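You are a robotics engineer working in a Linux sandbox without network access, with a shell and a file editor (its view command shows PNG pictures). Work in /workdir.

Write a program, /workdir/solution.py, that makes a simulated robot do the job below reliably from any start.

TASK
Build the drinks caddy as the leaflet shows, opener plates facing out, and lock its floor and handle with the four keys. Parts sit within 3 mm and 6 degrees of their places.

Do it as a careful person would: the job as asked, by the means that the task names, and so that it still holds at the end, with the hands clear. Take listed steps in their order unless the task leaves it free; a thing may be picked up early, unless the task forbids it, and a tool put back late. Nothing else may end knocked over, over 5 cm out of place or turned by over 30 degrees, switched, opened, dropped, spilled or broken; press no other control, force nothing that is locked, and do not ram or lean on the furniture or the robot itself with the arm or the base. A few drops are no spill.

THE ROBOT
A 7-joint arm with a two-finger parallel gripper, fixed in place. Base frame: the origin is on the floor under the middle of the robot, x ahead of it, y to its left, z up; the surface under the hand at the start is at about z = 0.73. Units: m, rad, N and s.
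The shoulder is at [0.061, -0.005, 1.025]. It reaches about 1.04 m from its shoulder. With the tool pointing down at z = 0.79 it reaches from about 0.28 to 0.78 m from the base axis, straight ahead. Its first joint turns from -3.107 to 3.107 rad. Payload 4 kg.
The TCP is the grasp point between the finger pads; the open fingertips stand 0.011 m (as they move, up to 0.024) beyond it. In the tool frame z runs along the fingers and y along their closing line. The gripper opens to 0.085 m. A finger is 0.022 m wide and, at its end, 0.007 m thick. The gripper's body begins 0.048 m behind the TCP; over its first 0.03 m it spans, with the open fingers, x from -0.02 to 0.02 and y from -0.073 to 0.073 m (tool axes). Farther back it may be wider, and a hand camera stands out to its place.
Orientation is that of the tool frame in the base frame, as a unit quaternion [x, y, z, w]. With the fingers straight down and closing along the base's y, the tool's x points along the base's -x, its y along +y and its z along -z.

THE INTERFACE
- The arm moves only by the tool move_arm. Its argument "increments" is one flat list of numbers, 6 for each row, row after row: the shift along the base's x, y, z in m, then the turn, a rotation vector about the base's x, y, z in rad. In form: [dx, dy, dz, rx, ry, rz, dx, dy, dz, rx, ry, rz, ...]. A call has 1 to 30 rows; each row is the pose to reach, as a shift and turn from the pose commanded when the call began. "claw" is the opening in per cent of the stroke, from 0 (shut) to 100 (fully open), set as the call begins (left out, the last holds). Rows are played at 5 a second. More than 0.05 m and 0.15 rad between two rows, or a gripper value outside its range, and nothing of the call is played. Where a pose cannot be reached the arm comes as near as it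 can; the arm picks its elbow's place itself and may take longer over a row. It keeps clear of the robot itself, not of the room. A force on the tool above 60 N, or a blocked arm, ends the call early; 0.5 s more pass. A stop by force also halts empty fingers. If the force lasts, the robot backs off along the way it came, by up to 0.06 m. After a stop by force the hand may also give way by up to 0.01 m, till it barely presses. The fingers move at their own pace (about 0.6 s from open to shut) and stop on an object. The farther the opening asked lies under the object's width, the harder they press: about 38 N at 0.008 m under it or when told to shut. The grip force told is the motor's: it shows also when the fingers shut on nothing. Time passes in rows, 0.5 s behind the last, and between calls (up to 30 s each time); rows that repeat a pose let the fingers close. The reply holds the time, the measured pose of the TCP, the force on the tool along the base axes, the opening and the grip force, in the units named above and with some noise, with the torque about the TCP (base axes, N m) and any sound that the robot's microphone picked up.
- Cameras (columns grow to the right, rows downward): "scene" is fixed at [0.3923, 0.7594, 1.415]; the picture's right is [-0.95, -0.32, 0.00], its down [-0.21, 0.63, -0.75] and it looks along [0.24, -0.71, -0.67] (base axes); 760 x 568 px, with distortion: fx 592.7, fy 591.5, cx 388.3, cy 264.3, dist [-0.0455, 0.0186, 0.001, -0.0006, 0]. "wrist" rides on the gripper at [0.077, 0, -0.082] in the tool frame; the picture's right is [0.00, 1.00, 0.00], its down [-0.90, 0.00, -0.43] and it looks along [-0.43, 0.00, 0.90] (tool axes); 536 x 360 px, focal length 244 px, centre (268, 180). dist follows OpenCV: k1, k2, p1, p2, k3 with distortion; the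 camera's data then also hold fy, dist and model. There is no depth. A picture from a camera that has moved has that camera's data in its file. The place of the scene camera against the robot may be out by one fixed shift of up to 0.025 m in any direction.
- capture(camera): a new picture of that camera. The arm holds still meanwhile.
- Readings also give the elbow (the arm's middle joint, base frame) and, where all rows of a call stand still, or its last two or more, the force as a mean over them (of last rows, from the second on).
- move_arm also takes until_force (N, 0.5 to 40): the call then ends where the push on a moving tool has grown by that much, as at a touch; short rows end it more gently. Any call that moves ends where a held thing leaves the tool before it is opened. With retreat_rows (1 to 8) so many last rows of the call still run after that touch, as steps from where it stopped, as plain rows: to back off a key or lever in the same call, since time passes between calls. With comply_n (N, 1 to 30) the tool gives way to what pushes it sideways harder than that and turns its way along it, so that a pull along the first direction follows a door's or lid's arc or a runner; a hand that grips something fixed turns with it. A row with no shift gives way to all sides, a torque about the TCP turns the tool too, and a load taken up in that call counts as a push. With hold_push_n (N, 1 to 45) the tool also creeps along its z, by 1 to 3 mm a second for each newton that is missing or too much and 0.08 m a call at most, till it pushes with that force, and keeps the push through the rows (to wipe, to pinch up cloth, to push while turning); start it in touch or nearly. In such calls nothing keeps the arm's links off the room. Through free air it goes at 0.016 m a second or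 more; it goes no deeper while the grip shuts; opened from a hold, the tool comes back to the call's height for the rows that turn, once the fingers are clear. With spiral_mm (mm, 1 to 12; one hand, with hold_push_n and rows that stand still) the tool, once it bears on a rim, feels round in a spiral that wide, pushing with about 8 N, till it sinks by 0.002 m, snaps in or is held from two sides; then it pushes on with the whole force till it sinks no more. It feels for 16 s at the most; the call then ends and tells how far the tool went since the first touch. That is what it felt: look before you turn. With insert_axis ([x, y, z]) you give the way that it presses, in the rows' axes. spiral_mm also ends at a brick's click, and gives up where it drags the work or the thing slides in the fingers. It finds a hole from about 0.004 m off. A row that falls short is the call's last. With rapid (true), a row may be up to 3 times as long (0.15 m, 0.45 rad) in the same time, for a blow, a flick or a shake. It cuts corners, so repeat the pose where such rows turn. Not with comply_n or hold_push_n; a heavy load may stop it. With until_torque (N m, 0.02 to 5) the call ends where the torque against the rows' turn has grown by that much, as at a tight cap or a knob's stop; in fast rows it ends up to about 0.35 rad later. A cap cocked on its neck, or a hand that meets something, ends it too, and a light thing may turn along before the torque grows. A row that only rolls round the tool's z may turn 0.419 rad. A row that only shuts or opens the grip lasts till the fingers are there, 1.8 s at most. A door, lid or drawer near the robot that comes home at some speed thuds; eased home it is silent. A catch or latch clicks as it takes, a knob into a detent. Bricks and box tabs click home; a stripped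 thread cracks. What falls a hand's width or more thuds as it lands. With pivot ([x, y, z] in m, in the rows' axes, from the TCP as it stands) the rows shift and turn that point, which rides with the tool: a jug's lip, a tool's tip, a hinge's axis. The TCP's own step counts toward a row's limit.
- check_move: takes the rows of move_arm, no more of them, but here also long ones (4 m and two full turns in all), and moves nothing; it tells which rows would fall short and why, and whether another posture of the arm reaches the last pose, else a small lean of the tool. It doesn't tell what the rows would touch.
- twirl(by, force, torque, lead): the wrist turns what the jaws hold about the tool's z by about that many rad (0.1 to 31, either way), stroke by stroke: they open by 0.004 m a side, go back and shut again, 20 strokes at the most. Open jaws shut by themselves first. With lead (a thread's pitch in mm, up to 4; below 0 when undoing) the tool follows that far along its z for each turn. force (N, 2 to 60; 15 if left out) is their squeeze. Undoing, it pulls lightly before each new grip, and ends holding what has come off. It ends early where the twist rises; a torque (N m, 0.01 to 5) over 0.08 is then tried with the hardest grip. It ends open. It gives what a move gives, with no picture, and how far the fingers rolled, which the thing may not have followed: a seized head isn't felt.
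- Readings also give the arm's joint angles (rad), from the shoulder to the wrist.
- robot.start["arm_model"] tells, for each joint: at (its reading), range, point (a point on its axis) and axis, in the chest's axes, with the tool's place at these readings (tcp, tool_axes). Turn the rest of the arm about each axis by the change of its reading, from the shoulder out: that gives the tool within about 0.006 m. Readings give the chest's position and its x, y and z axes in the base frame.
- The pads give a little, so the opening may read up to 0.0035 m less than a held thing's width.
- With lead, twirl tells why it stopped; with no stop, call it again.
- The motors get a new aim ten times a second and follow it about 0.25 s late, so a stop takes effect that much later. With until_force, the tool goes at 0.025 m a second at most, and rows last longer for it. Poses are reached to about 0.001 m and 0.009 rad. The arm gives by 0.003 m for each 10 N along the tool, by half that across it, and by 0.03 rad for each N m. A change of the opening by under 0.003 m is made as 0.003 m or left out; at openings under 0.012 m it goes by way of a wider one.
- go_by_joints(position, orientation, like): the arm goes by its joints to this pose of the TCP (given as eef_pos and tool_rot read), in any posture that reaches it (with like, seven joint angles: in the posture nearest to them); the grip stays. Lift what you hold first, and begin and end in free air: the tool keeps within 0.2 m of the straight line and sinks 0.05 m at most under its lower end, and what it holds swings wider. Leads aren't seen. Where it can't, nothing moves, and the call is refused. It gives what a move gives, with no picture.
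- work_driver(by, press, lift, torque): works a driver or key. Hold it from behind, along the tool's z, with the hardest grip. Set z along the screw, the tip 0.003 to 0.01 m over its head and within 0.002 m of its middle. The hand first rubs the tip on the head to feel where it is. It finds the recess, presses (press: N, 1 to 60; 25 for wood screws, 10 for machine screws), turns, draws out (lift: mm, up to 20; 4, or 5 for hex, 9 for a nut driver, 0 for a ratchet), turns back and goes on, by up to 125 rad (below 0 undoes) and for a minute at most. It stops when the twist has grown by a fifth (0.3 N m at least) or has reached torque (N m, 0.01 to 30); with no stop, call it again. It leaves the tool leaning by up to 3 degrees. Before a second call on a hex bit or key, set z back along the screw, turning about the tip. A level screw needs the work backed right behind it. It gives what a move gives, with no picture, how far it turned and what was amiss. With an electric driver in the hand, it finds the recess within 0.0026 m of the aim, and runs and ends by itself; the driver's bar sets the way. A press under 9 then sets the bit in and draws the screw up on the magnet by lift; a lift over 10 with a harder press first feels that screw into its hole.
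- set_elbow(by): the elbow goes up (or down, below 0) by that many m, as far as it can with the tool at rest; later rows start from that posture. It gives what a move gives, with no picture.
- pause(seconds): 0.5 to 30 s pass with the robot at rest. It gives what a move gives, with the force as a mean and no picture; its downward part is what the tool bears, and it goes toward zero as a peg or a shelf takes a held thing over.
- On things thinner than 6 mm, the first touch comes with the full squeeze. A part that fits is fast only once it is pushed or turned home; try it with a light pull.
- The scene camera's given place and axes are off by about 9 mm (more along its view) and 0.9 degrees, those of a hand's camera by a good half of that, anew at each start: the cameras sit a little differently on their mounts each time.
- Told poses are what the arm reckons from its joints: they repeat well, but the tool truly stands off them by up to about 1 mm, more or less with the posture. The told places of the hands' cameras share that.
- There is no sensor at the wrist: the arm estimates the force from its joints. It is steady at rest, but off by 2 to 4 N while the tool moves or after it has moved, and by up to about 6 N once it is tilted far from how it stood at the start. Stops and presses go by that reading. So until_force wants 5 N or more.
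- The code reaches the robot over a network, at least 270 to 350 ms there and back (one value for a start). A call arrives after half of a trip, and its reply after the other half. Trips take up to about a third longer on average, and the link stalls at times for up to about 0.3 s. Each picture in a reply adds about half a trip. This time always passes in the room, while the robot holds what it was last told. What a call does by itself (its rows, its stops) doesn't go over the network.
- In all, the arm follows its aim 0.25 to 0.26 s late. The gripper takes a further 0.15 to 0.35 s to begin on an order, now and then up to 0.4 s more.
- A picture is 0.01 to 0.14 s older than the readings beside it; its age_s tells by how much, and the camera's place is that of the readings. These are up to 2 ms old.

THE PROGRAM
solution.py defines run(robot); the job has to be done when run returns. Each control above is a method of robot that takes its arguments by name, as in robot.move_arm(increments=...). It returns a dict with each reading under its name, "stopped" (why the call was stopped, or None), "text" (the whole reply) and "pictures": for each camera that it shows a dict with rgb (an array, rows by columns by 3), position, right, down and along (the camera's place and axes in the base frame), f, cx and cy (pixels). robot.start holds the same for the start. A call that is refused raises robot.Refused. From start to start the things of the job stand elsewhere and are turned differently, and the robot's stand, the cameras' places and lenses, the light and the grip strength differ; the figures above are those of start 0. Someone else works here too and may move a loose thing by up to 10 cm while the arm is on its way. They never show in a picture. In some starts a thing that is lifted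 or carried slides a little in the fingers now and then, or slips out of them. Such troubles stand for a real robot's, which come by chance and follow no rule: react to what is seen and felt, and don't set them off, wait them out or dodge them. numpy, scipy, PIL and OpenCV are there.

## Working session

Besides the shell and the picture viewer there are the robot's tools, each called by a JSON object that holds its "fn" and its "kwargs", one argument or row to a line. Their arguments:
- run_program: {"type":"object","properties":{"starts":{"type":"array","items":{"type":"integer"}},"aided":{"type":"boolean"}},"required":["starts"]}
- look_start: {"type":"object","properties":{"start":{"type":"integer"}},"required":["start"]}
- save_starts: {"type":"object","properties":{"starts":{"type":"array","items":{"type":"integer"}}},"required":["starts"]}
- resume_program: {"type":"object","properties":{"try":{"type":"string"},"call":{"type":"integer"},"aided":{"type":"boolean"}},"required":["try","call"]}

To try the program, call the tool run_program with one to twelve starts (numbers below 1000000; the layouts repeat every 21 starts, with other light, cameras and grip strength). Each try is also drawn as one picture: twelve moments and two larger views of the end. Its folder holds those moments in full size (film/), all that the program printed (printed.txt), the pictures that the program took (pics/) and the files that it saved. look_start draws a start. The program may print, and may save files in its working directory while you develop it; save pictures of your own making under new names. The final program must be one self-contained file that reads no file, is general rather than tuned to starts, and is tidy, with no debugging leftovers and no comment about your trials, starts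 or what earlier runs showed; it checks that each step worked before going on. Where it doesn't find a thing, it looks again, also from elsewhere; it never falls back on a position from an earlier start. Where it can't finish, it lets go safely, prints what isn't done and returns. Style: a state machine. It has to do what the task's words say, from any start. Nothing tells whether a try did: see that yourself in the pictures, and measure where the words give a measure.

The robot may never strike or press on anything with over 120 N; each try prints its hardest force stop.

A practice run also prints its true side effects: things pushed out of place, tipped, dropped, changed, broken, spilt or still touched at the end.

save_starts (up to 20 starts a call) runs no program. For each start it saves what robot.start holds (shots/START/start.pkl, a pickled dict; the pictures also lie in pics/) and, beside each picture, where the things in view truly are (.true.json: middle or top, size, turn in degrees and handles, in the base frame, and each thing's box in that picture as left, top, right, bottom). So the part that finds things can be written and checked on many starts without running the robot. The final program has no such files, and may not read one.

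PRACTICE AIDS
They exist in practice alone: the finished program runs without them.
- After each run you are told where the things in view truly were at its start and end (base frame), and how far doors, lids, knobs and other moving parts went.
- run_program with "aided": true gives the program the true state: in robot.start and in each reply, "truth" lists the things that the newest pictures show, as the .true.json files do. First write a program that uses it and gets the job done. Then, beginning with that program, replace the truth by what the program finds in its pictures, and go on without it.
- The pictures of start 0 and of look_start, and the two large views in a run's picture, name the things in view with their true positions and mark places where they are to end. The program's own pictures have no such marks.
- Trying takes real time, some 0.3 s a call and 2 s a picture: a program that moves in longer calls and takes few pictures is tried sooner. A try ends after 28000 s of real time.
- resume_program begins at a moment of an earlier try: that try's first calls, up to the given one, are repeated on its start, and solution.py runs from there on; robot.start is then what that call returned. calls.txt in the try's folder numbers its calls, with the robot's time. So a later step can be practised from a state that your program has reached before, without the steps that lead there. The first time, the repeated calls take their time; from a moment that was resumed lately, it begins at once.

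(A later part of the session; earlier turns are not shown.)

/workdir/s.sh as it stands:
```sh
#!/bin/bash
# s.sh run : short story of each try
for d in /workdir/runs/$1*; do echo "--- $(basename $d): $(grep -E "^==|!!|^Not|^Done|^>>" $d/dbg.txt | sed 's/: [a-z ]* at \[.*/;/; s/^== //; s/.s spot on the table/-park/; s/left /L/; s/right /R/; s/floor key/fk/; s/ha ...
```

```bash
cd /workdir && ./s.sh 034 1300
```

```text
--- 034_start310: handle-park; key-park; Lend;  10 !! choose : there is no way to bring Rend to its place Not done, because there is no way to bring Rend to its place. Still to be put in: right end, Lfk, right floor key, far side, near side, cross, short divider, h1, handle, left hk, right handle key. 
--- 034_start311: handle-park;  2 key-park; floor's site; Lend; Rend; Lfk; Rfk; far side; near side; cross; short; h1; handle; hm; Lhk; key-park; Rhk;  2 !! retry Rhk does not go in Done: caddy is built and locked. 
--- 034_start312: key-park; !! carry : arm did not get to its pose (stopped in row 14: held thing Lthe tool; commanded pose is now measured one) Lend; Rend; Lfk; Rfk; far side; near side; cross; short; h1; handle; Lhk;  3 hm; key-park; Rhk;  3 !! retry Rhk does not go in !! reseat : key is not where it was  2 key-park; Rhk; Done: caddy is built and locked. 
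--- 034_start313: handle-park; key-park; Lend; key-park; Rend; Lfk; Rfk; far side;  3 !! retry far side does not go in near side; !! retry near side does not go in !! retry side keeps sliding in fingers  2 !! retry near side does not go in !! retry side keeps sliding in fingers !! retry near side does not go in !! insert : near side does not go in !! retry near side does not go in !! retry side keeps sliding in fingers !! reseat : arm did not get to its pose (stopped in row 27: held thing Lthe tool; commanded pose is now measured one) !! list_things : side is not to be seen  2 side-park; near side; !! retry near side does not go in !! retry side keeps sliding in fingers !! reseat : arm did not get to its pose (stopped in row 27: held thing Lthe tool; commanded pose is now measured one) near side; !! align : floor is not where it was !! retry near side does not go in !! retry side keeps sliding in fingers cross;  4 !! align : floor is not where it was  6 !! retry cross does not go in !! insert : cross does not go in  2 !! retry cross does not go in !! align : floor is not where it was !! search : cross is not in fingers  3 !! list_things : cross is not to be seen Not done, because cross is not to be seen. Still to be put in: cross divider, short divider, h1, handle, Lhk, Rhandle key. 
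--- 034_start314: key-park; Lend; Rend; handle-park; Lfk; Rfk; far side; near side; cross; short; h1; handle; Lhk; hm; Rhk; Done: caddy is built and locked. 
--- 034_start315: handle-park;  2 key-park; floor's site; Lend; Rend;  10 !! choose : there is no way to bring Lfk to its place Not done, because there is no way to bring Lfk to its place. Still to be put in: left floor key, Rfloor key, far side, near side, cross, short divider, h1, handle, left hk, right handle key. 
--- 034_start316: Lend; Rend; Lfk; Rfk; far side; near side; cross; !! retry cross does not go in short; !! retry short does not go in h1; handle; Lhk; hm; Rhk; Done: caddy is built and locked. 
--- 034_start317: handle-park; !! approach : handle is not where it was  2 key-park; handle-park; Lend;  10 !! choose : there is no way to bring Rend to its place Not done, because there is no way to bring Rend to its place. Still to be put in: right end, Lfk, right floor key, far side, near side, cross, short divider, h1, handle, left hk, right handle key. 
--- 034_start318: handle-park; key-park; Lend; Rend; Lfk; Rfk; far side; near side; cross; short; h1; handle; hm; Lhk; hm; Rhk;  5 hm; Done: caddy is built and locked. 
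--- 034_start319:  2 key-park; Lend; Rend; Lfk; Rfk; far side; near side; cross; short; h1; handle; Lhk; Rhk;  2 !! retry Rhk does not go in Done: caddy is built and locked. 
--- 034_start320: handle-park;  2 key-park; floor's site; Lend; Rend; Lfk; Rfk; far side; near side; cross; short; h1; !! approach : handle is not where it was h1; handle; Lhk; key-park; Rhk; Done: caddy is built and locked. 
--- 034_start321: handle-park; !! approach : handle is not where it was floor's site; Lend; Rend; Lfk; Rfk; far side; near side; cross; short; h1; handle; Lhk;  3 hm; Rhk; !! retry Rhk does not go in  4 hm; Done: caddy is built and locked. 
```

```bash
cd /workdir && cat src/d_plan.py
```

```text
# ---------------------------------------------------------------- grips and seats

ENOUGH, PLENTY = 3.0, 9.0
SILL, DECK, HOVER = 172.5, 24, 32


class Grip:
    """A way to hold a part. `cost` tells, in millimetres of clearance, how much less it is liked."""

    def __init__(self, width, point, toward, tilt=0, roll=0, cost=0.0, spare=18, approach=40.0, frame=np.eye(4)):
        self.width, self.cost, self.approach = width, cost, approach
        self.wide, self.loose = round(width + spare), round(width + min(spare, 9))
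        self.tool = frame @ grasp(point, toward, tilt, roll, width)
        self.start = frame @ shift(z=approach) @ inv(frame) @ self.tool


def key_grip(tilt, cost):
    """Across the head, with the pads set outward so that they stay off the end."""
    return Grip(28, (11 * np.cos(tilt * DEG) - 4, 0, 23.5 + 11 * np.sin(abs(tilt) * DEG)), 0, tilt, cost=cost, spare=14)


END_GRIPS = [Grip(18, (0, 0, 165), toward, tilt, cost=abs(tilt) / 5, approach=60)
             for toward in (90, -90) for tilt in (0, 10, 20, -10)]
SIDE_GRIPS = [Grip(8, (0, along * sense, 48), 90 * sense, tilt, cost=abs(tilt) / 5 + abs(along - 16) / 8)
              for sense in (1, -1) for along in (16, 28, 0) for tilt in (0, 12, -10)]
CROSS_GRIPS = [Grip(6, (0, along * sense, 29), 90 * sense, tilt, cost=abs(tilt) / 5 + abs(along - 22) / 8)
               for sense in (1, -1) for along in (22, 0) for tilt in (0, 12, 24)]
SHORT_GRIPS = [Grip(6, (0, along * sense, 36), 90 * sense, tilt, cost=abs(along - 20) / 4)
               for sense in (1, -1) for along, tilt in ((20, 12), (20, 9), (25, 15))]
LOW_KEY_GRIPS = [key_grip(tilt, cost) for tilt, cost in ((-27, 0), (-24, 0.5), (-31, 0.5))]
HIGH_KEY_GRIPS = [key_grip(tilt, abs(tilt + 10) / 8) for tilt in (-10, 0, -20, -30)]
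THREAD_GRIPS = [Grip(26, (-26, 0, 1.5 + 11 * np.sin(tilt * DEG)), 0, tilt, cost=(44 - tilt) / 8, spare=12)
                for tilt in (44, 34, 24)]
PUSH_GRIPS = [Grip(26, (50, 0, 5), 0, tilt, spare=12) for tilt in (18, 10)]
CENTRE_GRIPS = [Grip(26, (0, 0, 5), toward, 10, spare=12) for toward in (0, 180)]
DRAG_GRIPS = [Grip(50, (along, 0, 8), toward, tilt, cost=abs(tilt) / 5, spare=14)
              for along in (98, -98) for toward in (0, 180) for tilt in (0, -15, 15)]
PARK_GRIPS = {
    "key": [Grip(width, (0, 0, height), toward, tilt, cost=abs(tilt) / 8 + toward / 90 + (height - 24) / 4, spare=14)
            for width, toward in ((28, 0), (11, 90)) for tilt in (0, -18, 18, -32, 32) for height in (24, 31)],
    "handle": [Grip(26, (along, 0, 7.5), 0, 0, roll, cost=abs(roll) / 4 + abs(along) / 30, spare=12)
               for along in (0, 40, -40) for roll in (0, 8, -8, 14, -14)],
}
SEAT_GRIPS = {"key": LOW_KEY_GRIPS, "handle": THREAD_GRIPS, "end": END_GRIPS, "side": SIDE_GRIPS,
              "cross divider": CROSS_GRIPS, "short divider": SHORT_GRIPS}


def bar_grips(rest, low, high, depth, spare):
    """Grips for a lying end, on the bar between its rim and a hole; one finger goes into the hole."""
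    frame = shift(z=(low + high) / 2) @ pose(rotation=RESTS["end"][rest][:3, :3].T)
    return [Grip(high - low, (0, 0, 9 - depth), toward, spare=spare, frame=frame) for toward in (90, -90)]


@lru_cache(maxsize=None)
def turning_grips(kind, rest):
    """Grips across the axis about which a fallen part turns to its next rest; the hand leans before and after.

    An end is too wide for that, and is taken by the bar over its hole."""
    if kind == "end":
        return bar_grips(rest, 191.7, 212, 16.5, 7)
    grips, then = [], RESTS[kind][NEXT_REST[kind][rest]][2]
    for up in [(RESTS[kind][rest] @ flip)[2] for flip in flips(kind)]:
        frame = pose(rotation=np.c_[then[:3], np.cross(up[:3], then[:3]), up[:3]])
        points = apply(inv(frame), SHAPES[kind].solids[0][1]) / MM
        low, high = points.min(0), points.max(0)
        for tilt, inset in [(45, 30), (35, 30), (55, 30)] + [(45, 8), (55, 4)] * (kind in BOARDS):
            point = np.maximum((low + high) / 2, high - (inset, np.inf, 30))
            sin, cos = np.sin(tilt * DEG), np.cos(tilt * DEG)
            lowest = (1.5 + 11 * cos - then[3] / MM, -np.inf, 1.5 + 11 * sin - up[3] / MM)
            tip = np.maximum(point - 8 * np.array([sin, 0, cos]), lowest)
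            grips += [Grip(high[1] - low[1], tip, toward, tilt * sense, cost=(abs(tilt - 45) + 30 - inset) / 6, spare=12, frame=frame)
                      for toward, sense in ((0, -1), (180, 1))]
    return grips


@lru_cache(maxsize=None)
def shifting_grips(kind, rest):
    """Grips from above for a fallen part that first has to go to a better spot."""
    if kind == "end":
        return turning_grips(kind, rest) + bar_grips(rest, 0, 11.5, 12, 5) if rest else END_GRIPS
    size, grips = np.ptp(apply(RESTS[kind][rest], body(kind).cloud), axis=0) / MM, []
    for axis, toward in ((1, 0), (1, 180), (0, 90), (0, -90)):
        for along in (0, 0.28, -0.28) if size[1 - axis] > 100 else (0,):
            for tilt in (0, 20, -20) if size[axis] < 75 else ():
                point = np.r_[np.roll((along * size[1 - axis], 0), 1 - axis), max(1.5 + 11 * np.sin(abs(tilt) * DEG), size[2] - 24)]
                grips.append(Grip(size[axis], point, toward, tilt, cost=abs(tilt) / 8 + size[axis] / 20 + 6 * abs(along),
                                  spare=12, frame=inv(RESTS[kind][rest])))
    return grips


def straight(first, last, pace):
    """Rows of an insertion. Each gives the depth, two sideways offsets (mm) and a pitch (degrees)."""
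    return [(depth, 0, 0, 0) for depth in np.linspace(first, last, int(np.ceil(abs(last - first) / pace)) + 1)[1:]]


def swaying(first, mouth, last, across, along):
    """Rows that go slowly and in circles through the mouth of an opening."""
    share = np.linspace(0, 1, 46)
    size, angle = np.interp(share, (0, 0.15, 0.5, 0.9, 1), (0, 0.6, 1, 1, 0)), share * 10 * np.pi
    circles = zip(mouth - 1.5 + 6 * share, across * size * np.cos(angle), along * size * np.sin(angle), 0 * share)
    return straight(first, mouth - 1.5, 2) + list(circles) + straight(mouth + 4.5, last, 2)


def creeping(first, last, radius=1.4):
    """A slow advance in circles that swell and shrink, so that an end that leans along is set free again."""
    swells = int(np.ceil(abs(last - first) / 5))
    share = np.linspace(0, 1, 27 * swells + 1)[1:]
    size, angle = radius * np.abs(np.sin(share * swells * np.pi)), share * swells * 7.5 * np.pi
    return list(zip(first + (last - first) * share, size * np.cos(angle), size * np.sin(angle), 0 * share))


def corner_by_corner():
    """A side goes in pitched: one corner finds its groove, and is pushed deep into it while the other finds its own."""
    rows = swaying(0, 5, 10, 2.5, 0) + swaying(10, 15.4, 30, 2.5, 0)
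    return [(depth, across, np.interp(depth, (0, 2, 10, 13.5, 20, 26), (0, 3, 3, -2.5, -2.5, 0)),
             np.interp(depth, (0, 1.5, 22, 30), (0, 4, 4, 0))) for depth, across, _, _ in rows]


class Seat:
    """A part's way home: its poses in the caddy's frame, of which the last two bound the insertion.

    `stages` hold the rows that take the part through each opening on that last stretch."""

    def __init__(self, name, kind, manner, home, steps, grips, side=1, stages=()):
        self.name, self.kind, self.manner, self.grips, self.stages = name, kind, manner, grips, stages
        self.mirror = np.eye(4) if side > 0 else HALF_TURN
        self.home = self.mirror @ home
        self.way = [self.mirror @ step @ home for step in steps]


def end_askew(hand, depth, aside, angle):
    """An end whose mortise has its leading wall (on the side `hand`) at `depth` and `aside` of the tenon's flank."""
    return shift(depth, hand * (25 + aside)) @ spin(z=hand * angle) @ shift(9, -hand * 25.5)


def end_seat(name, side, hand):
    outside = end_askew(hand, 117, 3.5, 9) @ shift(-77)
    seat = Seat(name, "end", "slide", shift(77), [raised(outside, HOVER), outside, shift()], END_GRIPS, side)
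    seat.hand = hand
    return seat


def table_seat(kind, place, grips):
    return Seat(f"{kind}'s spot on the table", kind, "park", place, [shift(z=HOVER), shift()], grips)


PUSH_SEATS = [Seat("handle", "handle", "push", shift(z=SILL), [shift(x, 0, 0.6) for x in (-77, -48, 0)], PUSH_GRIPS, side)
              for side in (1, -1)]


def leaflet_steps():
    """The leaflet's steps in order; each lists the seats of which one is to be filled."""
    home, along = shift(), spin(z=90)
    sides = {"left": 1, "right": -1}
    key_way = [shift(14, 0, 38), shift(0, 0, 26), home]
    nose_down = shift(-77, 0, SILL + 9.6) @ spin(y=2) @ shift(z=-9)
    steps = [[end_seat(f"{name} end", side, hand) for hand in (1, -1)] for name, side in sides.items()]
    steps += [[Seat(f"{name} floor key", "key", "press", shift(92.5, 0, 2), key_way, LOW_KEY_GRIPS, side,
                    [swaying(0, 4, 15, 0.5, 2.2)])] for name, side in sides.items()]
    steps += [[Seat(f"{name} side", "side", "lower", shift(0, 72, 24) @ along, [shift(z=96), shift(z=86), home],
                    SIDE_GRIPS, side, [corner_by_corner()])] for name, side in (("far", -1), ("near", 1))]
    halving = [swaying(0, 4, 15, 2.1, 2.1), swaying(15, 28, 34, 2.1, 2.1)]
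    steps.append([Seat("cross divider", "cross divider", "lower", shift(z=48), [shift(z=66), shift(z=52), home],
                       CROSS_GRIPS, 1, halving)])
    steps.append([Seat("short divider", "short divider", "drop", shift(z=48) @ along,
                       [shift(z=64) @ spin(z=askew), shift(z=52), shift(z=18)], SHORT_GRIPS, 1, halving)
                  for askew in (20, -20)])
    steps.append([Seat("handle's first end", "handle", "thread", shift(-77, 0, SILL),
                       [nose_down @ shift(x) @ shift(77, 0, -SILL) for x in (-140, -125, 0)], THREAD_GRIPS, side) for side in (1, -1)])
    steps.append(PUSH_SEATS)
    centring = [Seat("handle's middle", "handle", "centre", shift(z=SILL), [home, home], CENTRE_GRIPS)]
    for name, side in sides.items():
        steps += [centring, [Seat(f"{name} handle key", "key", "lower", shift(93, 0, SILL - 4), key_way, HIGH_KEY_GRIPS, side,
                                  [swaying(0, 4, 15, 1.9, 1.9)])]]
    return steps + [centring]


STEPS = leaflet_steps()


@lru_cache(maxsize=None)
def body(kind):
    return Solids([Thing(kind, np.eye(4))])


def pick_margin(space, place, grip, least=-np.inf):
    tools = [place @ grip.tool, place @ grip.start]
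    margin = min(reach_margin(tools[0]) + 2, reach_margin(tools[1]) + 8)
    return margin if margin < least else min(margin, space.sweep(bare_hand(grip.wide), tools, least))


def put_margin(space, kind, way, grip, least=-np.inf):
    tools = [place @ grip.tool for place in way]
    margin = min(reach_margin(tool) for tool in tools)
    if margin < least:
        return margin
    margin = min([margin] + [space.far.gap(body(kind), place) / MM for place in way])
    return margin if margin < least else min(margin, space.sweep(bare_hand(grip.loose), tools, least))


class Errand:
    """One part, taken with one grip (from its other side if `flip` is a half turn) to one seat."""

    def __init__(self, part, flip, grip, seat, merit=0.0):
        self.part, self.flip, self.grip, self.seat, self.merit = part, flip, grip, seat, merit


def space_to_pick(part, things, built):
    """The space around a part; the hand may come close to the caddy where the part is in it."""
    inside = Solids(built).gap(body(part.kind), part.place) < 5 * MM
    return Space([t for t in things if t is not part], [t for t in built if inside and t is not part])


def best_errand(parts, seats, frame, things, built, enough=ENOUGH):
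    """The errand with the most room for the hand, or None if none has enough."""
    best = None
    for part in parts:
        putting = Space([t for t in things if t is not part], [t for t in built if t is not part])
        picking = space_to_pick(part, things, built)
        for seat in seats:
            way = [frame @ place for place in seat.way]
            for grip in sorted(seat.grips, key=lambda g: g.cost):
                least = max(enough, best.merit + grip.cost) if best else enough
                put = min(put_margin(putting, part.kind, way, grip, least), PLENTY) if least < PLENTY else 0
                for flip in flips(part.kind) if put > least else []:
                    place = part.place @ flip
                    if seat.manner == "push" and max(apart(place, way[0])) > 70:
                        continue
                    margin = min(put, pick_margin(picking, place, grip, least))
                    twists = sum(abs(attitude(p @ grip.tool)[2]) for p in (place, way[-1]))
                    merit = margin - grip.cost - 0.2 * twists - apart(place, way[0])[0] / 400
                    if margin > enough and (best is None or merit > best.merit):
                        best = Errand(part, flip, grip, seat, merit)
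    return best


# ---------------------------------------------------------------- what to do next

WORK_ZONE = Shape().solid(2, rectangle(-165, 165, -86, 86), 0, 60)


class Bench:
    """What stands where on the table, and which steps of the leaflet are left."""

    def __init__(self):
        self.steps = list(STEPS)
        self.things, self.built = [], []
        self.ground, self.site = None, None

    @property
    def frame(self):
        return self.built[0].place

    def others(self, *things):
        return [t for t in self.things if t not in things]

    def fitted(self, kind):
        return [t for t in self.built if t.kind == kind]

    def riders(self):
        """The handle and its keys, which can slide together in the ends."""
        return [t for t in self.built if t.place[2, 3] > TABLE + 0.1]

    def seated(self, seat, place):
        """A pose of a seat in the base frame; the handle's keys go with the handle, which can slide."""
        slack = [t.place[:2, 3] - self.frame[:2, 3] for t in self.fitted("handle") if seat.kind == "key"]
        return pose(np.r_[sum(slack, np.zeros(2)), 0]) @ self.frame @ place

    def loose(self, *kinds):
        return [t for t in self.things if t.kind in kinds and t not in self.built]

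    def next_errand(self):
        """Stands up what has fallen, clears the work zone, draws the floor to a good site, then follows the leaflet."""
        if len(self.built) > 1:
            self.site = self.frame
        elif self.site is None:
            self.site = self._pick_site()
        return self._righting() or self._clearing() or self._dragging() or self._building()

    def _righting(self):
        fallen = [part for part in self.loose(*SEAT_GRIPS) if is_fallen(part)]
        for enough in (ENOUGH, 0.5, -3):
            for part in sorted(fallen, key=lambda t: -Solids([t]).cloud[:, 2].mean()):
                rests = sorted(range(len(RESTS[part.kind])), key=partial(lean, part))
                for rest in [rest for rest in rests if lean(part, rest) < 75]:
                    errand = (rest and self._parking(part, NEXT_REST[part.kind][rest], turning_grips(part.kind, rest), max(enough, 0.5))
                              or self._parking(part, rest, shifting_grips(part.kind, rest), enough))
                    if errand:
                        return errand
        if fallen:
            raise Trouble(f"there is no way to stand the fallen {fallen[0].kind} up")
        return None

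    def _clearing(self):
        for part in self.loose(*PARK_GRIPS):
            grips = THREAD_GRIPS if part.kind == "handle" else PARK_GRIPS["key"]
            if part.parkings < 3 and not self._well_placed(part, part.place, grips, ENOUGH):
                errand = self._parking(part, 0, PARK_GRIPS[part.kind])
                if errand:
                    return errand
        return None

    def _dragging(self):
        if max(apart(self.frame, self.site)) < 4:
            return None
        errand = self._drag_to(self.site, self.things)
        if errand is None:
            raise Trouble("there is no room to draw the floor to its site")
        return errand

    def _building(self):
        seats = self.steps[0]
        kind = seats[0].kind
        parts = self.fitted(kind) if seats[0].manner in ("push", "centre") else self.loose(kind)
        if kind in ("end", "side") and parts:
            parts = [min(parts, key=lambda t: apart(t.place, self.frame @ seats[0].home)[0])]
        errand = best_errand(parts, seats, self.frame, self.things, self.built)
        for part in parts:
            if errand is None and part in self.loose(*PARK_GRIPS) and not self._takers(part, seats[0].grips):
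                errand = self._parking(part, 0, PARK_GRIPS[kind])
        errand = errand or best_errand(parts, seats, self.frame, self.things, self.built, 0.5)
        if errand is None:
            raise Trouble(f"there is no way to bring the {seats[0].name} to its place")
        return errand

    def _drag_to(self, site, things):
        steps = [inv(self.frame) @ p for p in [self.frame] + between(self.frame, site, 0.02, 0.1)]
        seat = Seat("floor's site", "floor", "drag", shift(), steps, DRAG_GRIPS)
        return best_errand(self.built, [seat], self.frame, things, self.built)

    def _pick_site(self):
        """The nearest place for the floor at which every step is in reach and has room."""
        fixed = [t for t in self.things if t.kind not in PARK_GRIPS or not self._takers(t, PARK_GRIPS[t.kind])]
        spread = np.arange(-90, 91, 15)
        moves = sorted(((x, y, yaw) for x in spread for y in spread for yaw in (0, -7, 7, -14, 14)),
                       key=lambda m: np.hypot(m[0], m[1]) + 3 * abs(m[2]))
        for need in (ENOUGH + 2.5, ENOUGH + 0.5):
            for x, y, yaw in moves:
                site = shift(x, y) @ self.frame @ spin(z=yaw)
                if self._workable(site, fixed, need) and (not (x or y or yaw) or self._drag_to(site, fixed)):
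                    return site
        raise Trouble("there is no place with room to build the caddy")

    def _workable(self, site, fixed, need):
        """Tries each step against reach and the things that stay; the caddy itself leaves room for the hand."""
        for seats in self.steps[2:4] + self.steps[:2] + self.steps[4:]:
            around = [t for t in fixed if t.kind not in ("floor", "end", seats[0].kind)]
            space = Space(around)
            for frame in [site] + [site @ shift(-6)] * (seats is self.steps[1]):
                if not any(put_margin(space, seat.kind, [frame @ p for p in seat.way], grip, need) >= need
                           for seat in seats for grip in seat.grips):
                    return False
        return True

    def _finished_space(self, part):
        """The space around a loose part once the caddy stands."""
        caddy = [Thing("floor", self.site)] + [Thing(seats[0].kind, self.site @ seats[0].home) for seats in STEPS[:8]]
        return Space(caddy + self.others(part, *self.built))

    def _well_placed(self, part, place, grips, need, for_now=False):
        """Whether a part can be taken with one of some grips: at once, or out of the work zone when its turn comes."""
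        zones = Solids([Thing("zone", p, WORK_ZONE) for p in (self.site, self.frame)])
        if not for_now and zones.gap(body(part.kind), place) / MM < need + 2:
            return False
        space = Space(self.others(part)) if for_now else self._finished_space(part)
        return any(pick_margin(space, place @ flip, grip, need) > need for grip in grips for flip in flips(part.kind))

    def _spots(self, part, rest=0, room=15):
        """Bare places on the table with `room` millimetres all round, the nearest first."""
        around, spots = Solids(self.others(part)), self.ground.spots
        for x, y in spots[np.argsort(np.linalg.norm(spots - part.place[:2, 3], axis=1))]:
            for yaw in np.r_[np.arctan2(y, x) / DEG + np.array([0, 90, 180, -90, 45, -45, 135, -135]), 90, -90] * DEG:
                place = on_table(x, y, yaw) @ RESTS[part.kind][rest]
                if self.ground.bare(part.kind, place) and around.gap(body(part.kind), place, room * MM) >= room * MM:
                    yield place

    def _deck_spots(self, part, rest):
        """Places on top of the floor, for an end that lies flat."""
        around, ways = Solids(self.others(part, self.built[0])), range(-40, 41, 20)
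        for x, y, yaw in sorted(product(ways, ways, range(0, 360, 30)), key=lambda spot: np.hypot(*spot[:2])):
            place = self.frame @ shift(x, y, DECK) @ spin(z=yaw) @ shift(18 * RESTS["end"][rest][0, 2]) @ RESTS["end"][rest]
            if part.kind == "end" and rest and around.gap(body("end"), place) > 5 * MM:
                yield place

    def _takers(self, part, grips, enough=ENOUGH):
        """Those of some grips with which a part can be taken from where it is."""
        space = space_to_pick(part, self.things, self.built)
        return [g for g in grips if any(pick_margin(space, part.place @ flip, g, enough) > enough for flip in flips(part.kind))]

    def _parking(self, part, rest, grips, enough=ENOUGH):
        """An errand that puts a part down in some rest, at a spot from which it can be taken on."""
        grips = self._takers(part, grips, enough)
        later = turning_grips(part.kind, rest) if rest else SEAT_GRIPS[part.kind]
        for need in (PLENTY, ENOUGH + 2) if grips else ():
            for place in chain(self._spots(part, rest, 30 if rest and need == PLENTY else 15), self._deck_spots(part, rest)):
                if self._well_placed(part, place, later, need, rest > 0):
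                    seats = [table_seat(part.kind, inv(self.frame) @ place, grips)]
                    errand = best_errand([part], seats, self.frame, self.things, self.built, enough)
                    if errand and self._room_for(part, place, errand.grip):
                        return errand
        return None

    def _room_for(self, part, place, grip):
        space = Space(self.others(part, *self.built[:1]), self.built[:1])
        return put_margin(space, part.kind, [raised(place, HOVER), place], grip, ENOUGH + 2) > ENOUGH + 2

    def resting_spot(self, part, rest, grips):
        """A place to stand a held part, with room for the hand at each of some grips."""
        for room in (50, 30, 15):
            for place in self._spots(part, rest, room):
                if all(self._room_for(part, place, grip) for grip in grips):
                    return place
        raise Trouble(f"there is no room to put the {part.kind} down")
```

```bash
cd /workdir && cat dev/debug.py && cat dev/lib.py && cat dev/k12.py && cat dev/show.py
```

```text
# ================================================================ development only
import pickle, time, traceback
np.set_printoptions(precision=2, suppress=True, linewidth=200)
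_F=open('dbg.txt','w'); _print=print
def print(*a): _print(*a,file=_F); _F.flush()
LOG = []; TRUTH = {}; JOB = [None]; NCALL = [0]; LAST = [None]
def _kind(n): return n.replace('caddy ','').replace('tusk ','').replace('end rack','rack').replace('board rack','rack')
def _tplace(t):
    k=_kind(t['name']); p=on_table(*t['centre'][:2],t['yaw']*DEG); p[2,3]=t['foot_top_z'][0]
    if t['name']=='end rack': p=p@spin(z=180)
    if k=='leaflet': p=p@spin(z=90)@shift(-96.5)
    return p
def TRUTH_THINGS():
    return [Thing(_kind(t['name']),_tplace(t)) for t in TRUTH.values() if _kind(t['name']) in SHAPES]
class Spy:
    def __init__(s,r): s.r=r; s.start=r.start; s.Refused=r.Refused; s.t=0
    def rot(s,r):
        R=Rotation.from_quat(r['tool_rot']); d=(R*s.__dict__.get('R',R).inv()).as_rotvec()/DEG; s.R=R; return d.round(1)
    def __getattr__(s,n):
        def f(**k):
            r=getattr(s.r,n)(**k); NCALL[0]+=1
            if NCALL[0]>1000: print('>> too many calls'); raise SystemExit
            if n=='capture':
                LAST[0]=r.get('truth')
                j=JOB[0]
                for t in r.get('truth') or []:
                    if 'yaw' in t and 'size' in t:
                        if j.calibrated and _kind(t['name']) in SHAPES and t['tilt']>20 and t['foot_top_z'][0]<0.76: print(f"    ?? {t['name']} lies at {t['centre']} yaw {t['yaw']} tilt {t['tilt']}")
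                        elif j.calibrated and _kind(t['name']) in SHAPES:
                            q=_tplace(t); pc=r['pictures'][k['camera']]
                            tool=pose(pc['position'],np.c_[pc['right'],pc['down'],pc['along']])@inv(CAMERA_MOUNT)
                            d=min([apart(tool@j.hold if j.hold is not None and o is j.errand.part else o.place,q)[0] for o in j.bench.things if o.kind==_kind(t['name'])] or [0])
                            if d>4.5+6*(t['name']=='caddy leaflet')+9*any(o.kind=='short divider' for o in j.bench.built): print(f"    ?? {t['name']} is {d:.0f} mm off the model: {t['centre']} yaw {t['yaw']} tilt {t['tilt']}")
                LOG.append(dict(picture=r['pictures'][k['camera']],camera=k['camera'],opening=j.arm.opening,mount=j.arm.lens.mount,zoom=j.arm.lens.zoom,truth=r.get('truth'),call=NCALL[0],
                    things=[(t.kind,t.place.copy(),t in j.bench.built) for t in j.bench.things],hold=j.hold,
                    part=j.bench.things.index(j.errand.part) if j.errand and j.errand.part in j.bench.things else None,state=getattr(j,'dbg',''),seat=j.errand and j.errand.seat.name))
                print(f'    [{NCALL[0]}] picture {len(LOG)-1}')
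                if j.errand and 'handle' in j.errand.seat.name and j.dbg not in('approach','carry','check'): _relative(('end','handle','key'))
            elif n!='check_move':
                s.t=r['time_s']
                inc=np.reshape(k.get('increments',[0]*6),(-1,6))
                print(f"    [{NCALL[0]}] {r['time_s']:.0f}s {n[:4]} {len(inc)} {inc[-1]/Fit.UNIT} {' '.join(f'{a[0]}{b:.0f}' for a,b in k.items() if a in('claw','until_force'))} -> {r['eef_pos']} R{s.rot(r)} F{r['contact_force']} T{r['ft_torque']} w{r['gripper_width']*1000:.1f} el{r['elbow'][2]:.2f} q{np.round(r['joint angles'][:3],1)} {(r['stopped'] or '')[:60]}")
            return r
        return f
def _wrap(cls,name):
    f=getattr(cls,name)
    def g(self,*a,**k):
        r=f(self,*a,**k)
        if r is not None and hasattr(r,'score'):
            print(f'    {name} {r.things[0].kind} x{len(r.things)} score {r.score:.2f} n{r.count} off {r.offset}')
            LOG[-1]['after']=[(t.kind,t.place.copy(),t in self.bench.built) for t in self.bench.things]
        return r
    setattr(cls,name,g)
for _n in ('refit','refit_hold'): _wrap(Job,_n)
def _relative(only=None):
    T=[t for t in LAST[0] or [] if 'yaw' in t and 'size' in t]; fl=[t for t in T if t['name']=='caddy floor']
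    if not fl: return
    p=_tplace(fl[0]); p=p@HALF_TURN if p[1,0]<0 else p
    o=f"  truth floor {fl[0]['centre']} {fl[0]['yaw']} t{fl[0]['tilt']}:"
    for t in T:
        q=inv(p)@_tplace(t)
        if t is not fl[0] and np.abs(q[:2,3]).max()<0.135 and _kind(t['name']) not in('key block','rack') and (not only or (_kind(t['name']) in only and (t['name']!='tusk key' or q[2,3]>0.1))): o+=f" {_kind(t['name'])}{(q[:3,3]/MM).round(0).astype(int).tolist()}/{heading(q)/DEG:.0f}/t{t['tilt']}"
    print(o)
def _state(name):
    f=getattr(Job,name)
    def g(self):
        self.dbg=name; JOB[0]=self
        e=self.errand
        print(f"  {name}" if name!='approach' else f"== {e.seat.name}: {e.part.kind} at {e.part.place[:3,3].round(3).tolist()} merit {e.merit:.1f} grip {to_step(e.grip.tool)[:3]/MM} z {e.grip.tool[:3,2]}")
        try: r=f(self)
        except Trouble as t: print('!! trouble in',name,':',t); raise
        except Exception: print('!! CRASH',traceback.format_exc()); raise
        if name in('check','gauge','inspect'): _relative()
        if name=='list_things': print('    stock',[(t.kind,nearest_rest(t)[0],t.place[:3,3].round(3).tolist()) for t in self.bench.things if nearest_rest(t)[0]])
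        return r
    setattr(Job,name,g)
for _n in STATES: _state(_n)
_run=run
def run(robot):
    t0=time.process_time()
    try: _run(Spy(robot))
    except SystemExit: pass
    except Exception: _print(traceback.format_exc()[-600:]); print(traceback.format_exc())
    finally:
        for x in LOG: x['picture']=dict(x['picture'],rgb=cv2.imencode('.png',x['picture']['rgb'])[1])
        pickle.dump(LOG,open('log.pkl','wb')); print('cpu',round(time.process_time()-t0))
        _print(''.join(l for l in open('dbg.txt') if l.startswith(('Not','Done','>>')))[-500:])
import glob,pickle,time,sys
for f in sorted(glob.glob('/workdir/src/*.py')): exec(compile(open(f).read(),f,'exec'))
np.set_printoptions(precision=2,suppress=True,linewidth=200)
TABLE_TOP = Thing("table", on_table(0.6, 0, 0), Shape().solid(2, rectangle(-600, 600, -1200, 1200), -90, 0, 3000))
def survey_logs():
    out={}
    for d in glob.glob('/workdir/runs/00[678]_start*')+glob.glob('/workdir/runs/*_svy*'):
        out[int(d.split('start')[1])]=d
    return dict(sorted(out.items()))
def load(d):
    L=pickle.load(open(d+'/log.pkl','rb'))
    T={}
    for x in L:
        for t in x.get('truth') or []:
            if 'yaw' in t and 'size' in t: T[(t['name'],tuple(t['centre']))]=t
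    things=[]
    for t in T.values():
        k=t['name'].replace('caddy ','').replace('tusk ','').replace('end rack','rack').replace('board rack','rack')
        if k not in SHAPES: continue
        p=on_table(*t['centre'][:2],t['yaw']*DEG); p[2,3]=t['foot_top_z'][0]
        if t['name']=='end rack': p=p@spin(z=180)
        if k=='leaflet': p=p@spin(z=90)@shift(-96.5)
        things.append(Thing(k,p))
    ln=Lens(); V=[View(x['pictures']['wrist'],x['gripper_width']*1000,ln) for x in L[1:] if 'wrist' in x['pictures']]
    return V,things
def draw(view,things,others=(),sc=2,box=None):
    im=cv2.resize(view.rgb,None,fx=sc,fy=sc,interpolation=cv2.INTER_CUBIC).clip(0,255); im=((im/255)**0.8*255).astype(np.uint8)
    for t in things:
        g=Samples(view,[t],Solids([o for o in list(things)+list(others) if o is not t and o.kind!='hand']),3)
        if not g.count: continue
        ok=g.match(np.zeros(g.count),0.8)[1]>0.2
        for u,o in zip(g.pixels,ok): cv2.circle(im,tuple(np.rint(((u+0.5)*sc-0.5)*16).astype(int).tolist()),14,(0,255,0) if o else (255,0,255),-1,cv2.LINE_AA,4)
    if box: im=im[box[1]*sc:box[3]*sc,box[0]*sc:box[2]*sc]
    return im
def sheet(ims,W=2150,name='/workdir/pics/a.png'):
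    x=y=h=0; pl=[]
    for im in ims:
        if x+im.shape[1]>W: x=0;y+=h+2;h=0
        pl.append((x,y)); x+=im.shape[1]+2; h=max(h,im.shape[0])
    M=np.zeros((y+h,max(a+im.shape[1] for (a,b),im in zip(pl,ims)),3),np.uint8)
    for (a,b),im in zip(pl,ims): M[b:b+im.shape[0],a:a+im.shape[1]]=im
    cv2.imwrite(name,M[...,::-1])
def _kind(n): return n.replace('caddy ','').replace('tusk ','').replace('end rack','rack').replace('board rack','rack')
def _tplace(t):
    k=_kind(t['name']); p=on_table(*t['centre'][:2],t['yaw']*DEG); p[2,3]=t['foot_top_z'][0]
    if t['name']=='end rack': p=p@spin(z=180)
    if k=='leaflet': p=p@spin(z=90)@shift(-96.5)
    return p
def cache_surveys():
    out={}
    for f in sorted(glob.glob('/workdir/runs/0*/log.pkl')):
        d=f.split('/')[-2]; st=int(d.split('start')[1])
        try: L=pickle.load(open(f,'rb'))
        except Exception: continue
        if len(L)<9 or 'picture' not in L[0] or L[7].get('state')!='survey': continue
        T={}
        for x in L[:9]:
            for t in x.get('truth') or []:
                if 'yaw' in t and 'size' in t: T[(t['name'],tuple(t['centre']))]=t
        if not T: continue
        out[st]=dict(pics=[(x['picture'],x['opening']) for x in L[:9]],truth=list(T.values()),mount=L[8]['mount'],zoom=L[8].get('zoom',1.0),run=d)
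    pickle.dump(out,open('/workdir/dev/surveys.pkl','wb')); return out
def view_of(pic,op,ln):
    rgb=pic['rgb']; return View(dict(pic,rgb=cv2.imdecode(rgb,1) if rgb.ndim<3 else rgb),op,ln)
def survey(st,cal=False,_c={}):
    if not _c: _c.update(pickle.load(open('/workdir/dev/surveys.pkl','rb')))
    if st is None: return sorted(_c)
    s=_c[st]; ln=Lens()
    if cal: ln.mount,ln.zoom=s['mount'],s['zoom']
    return [view_of(p,o,ln) for p,o in s['pics']],[Thing(_kind(t['name']),_tplace(t)) for t in s['truth'] if _kind(t['name']) in SHAPES]

def stub_ground(T):
    p=Solids([t for t in T if t.kind!='leaflet']).cloud[:,:2]
    return Ground(np.ones(CELLS,np.uint8),p.min(0),np.vstack([p]+[t.place[:2,3] for t in T if t.kind=='leaflet']).max(0))
def layouts(_c={}):
    """layout -> (things, ground) from true places and the real ground map"""
    import os
    f='/workdir/dev/layouts.pkl'
    if not os.path.exists(f):
        out={}
        for lay in range(21):
            S=[s for s in survey(None) if s%21==lay]
            if S: V,T=survey(S[-1],True)
            elif lay in survey_logs(): V,T=load(survey_logs()[lay])
            else: continue
            g=Survey(V[:8]).ground(T); out[lay]=([(t.kind,t.place) for t in T],g.cells,g.low,g.high); print(lay,len(T))
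        pickle.dump(out,open(f,'wb'))
    return {k:([Thing(*t) for t in v[0]],Ground(*v[1:])) for k,v in pickle.load(open(f,'rb')).items()}
from k10 import *
import lib
def chain_(B,n=5):
    for i in range(n):
        if not any(is_fallen(t) for t in B.loose(*SEAT_GRIPS)): print('  upright'); return True
        t0=time.time()
        try: e=B._righting()
        except Trouble as t: print('  ',t,f'{time.time()-t0:.0f}s'); return False
        p=B.frame@e.seat.home; tool=e.part.place@e.flip@e.grip.tool
        print('  ',e.part.kind,'w',round(e.grip.width),'merit',round(e.merit,1),'tool z',tool[:3,2],'->',p[:3,3],p[:2,2],(p@e.grip.tool)[:3,2],f'{time.time()-t0:.0f}s'); e.part.place=p
for a in sys.argv[1:]:
    lib.print=lambda *a:None; B,V,L=case(a); B.site=B.frame
    try: new=take_stock(B,V,[])
    except Trouble as t: print(a,'TROUBLE',t); continue
    print(a,[(t.kind,middle(t).round(3).tolist(),nearest_rest(t)[0],round(lean(t,nearest_rest(t)[0]))) for t in new]); chain_(B)
from lib import *
def entries(run):
    L=pickle.load(open(f"/workdir/runs/{run}"+'/log.pkl','rb')) if '/' not in run else pickle.load(open(run,'rb'))
    for x in L: x['picture']['rgb']=cv2.imdecode(x['picture']['rgb'],1)
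    return L
def view_of(x):
    ln=Lens(); ln.mount=x['mount']; ln.zoom=x.get('zoom',1); return View(x['picture'],x['opening'],ln)
def things_of(x,key='after'): return [Thing(k,p) for k,p,b in x.get(key) or x['things']]
if __name__=='__main__':
    run=sys.argv[1]; L=entries(run+'/' if 0 else run); ims=[]; sc=2 if len(sys.argv)<=6 else 1
    for a in sys.argv[2:]:
        x=L[int(a.rstrip('rb'))]; v=view_of(x)
        ims.append(draw(v,[] if a[-1]=='r' else things_of(x,'things' if a[-1]=='b' else 'after'),sc=sc))
    sheet(ims)
```

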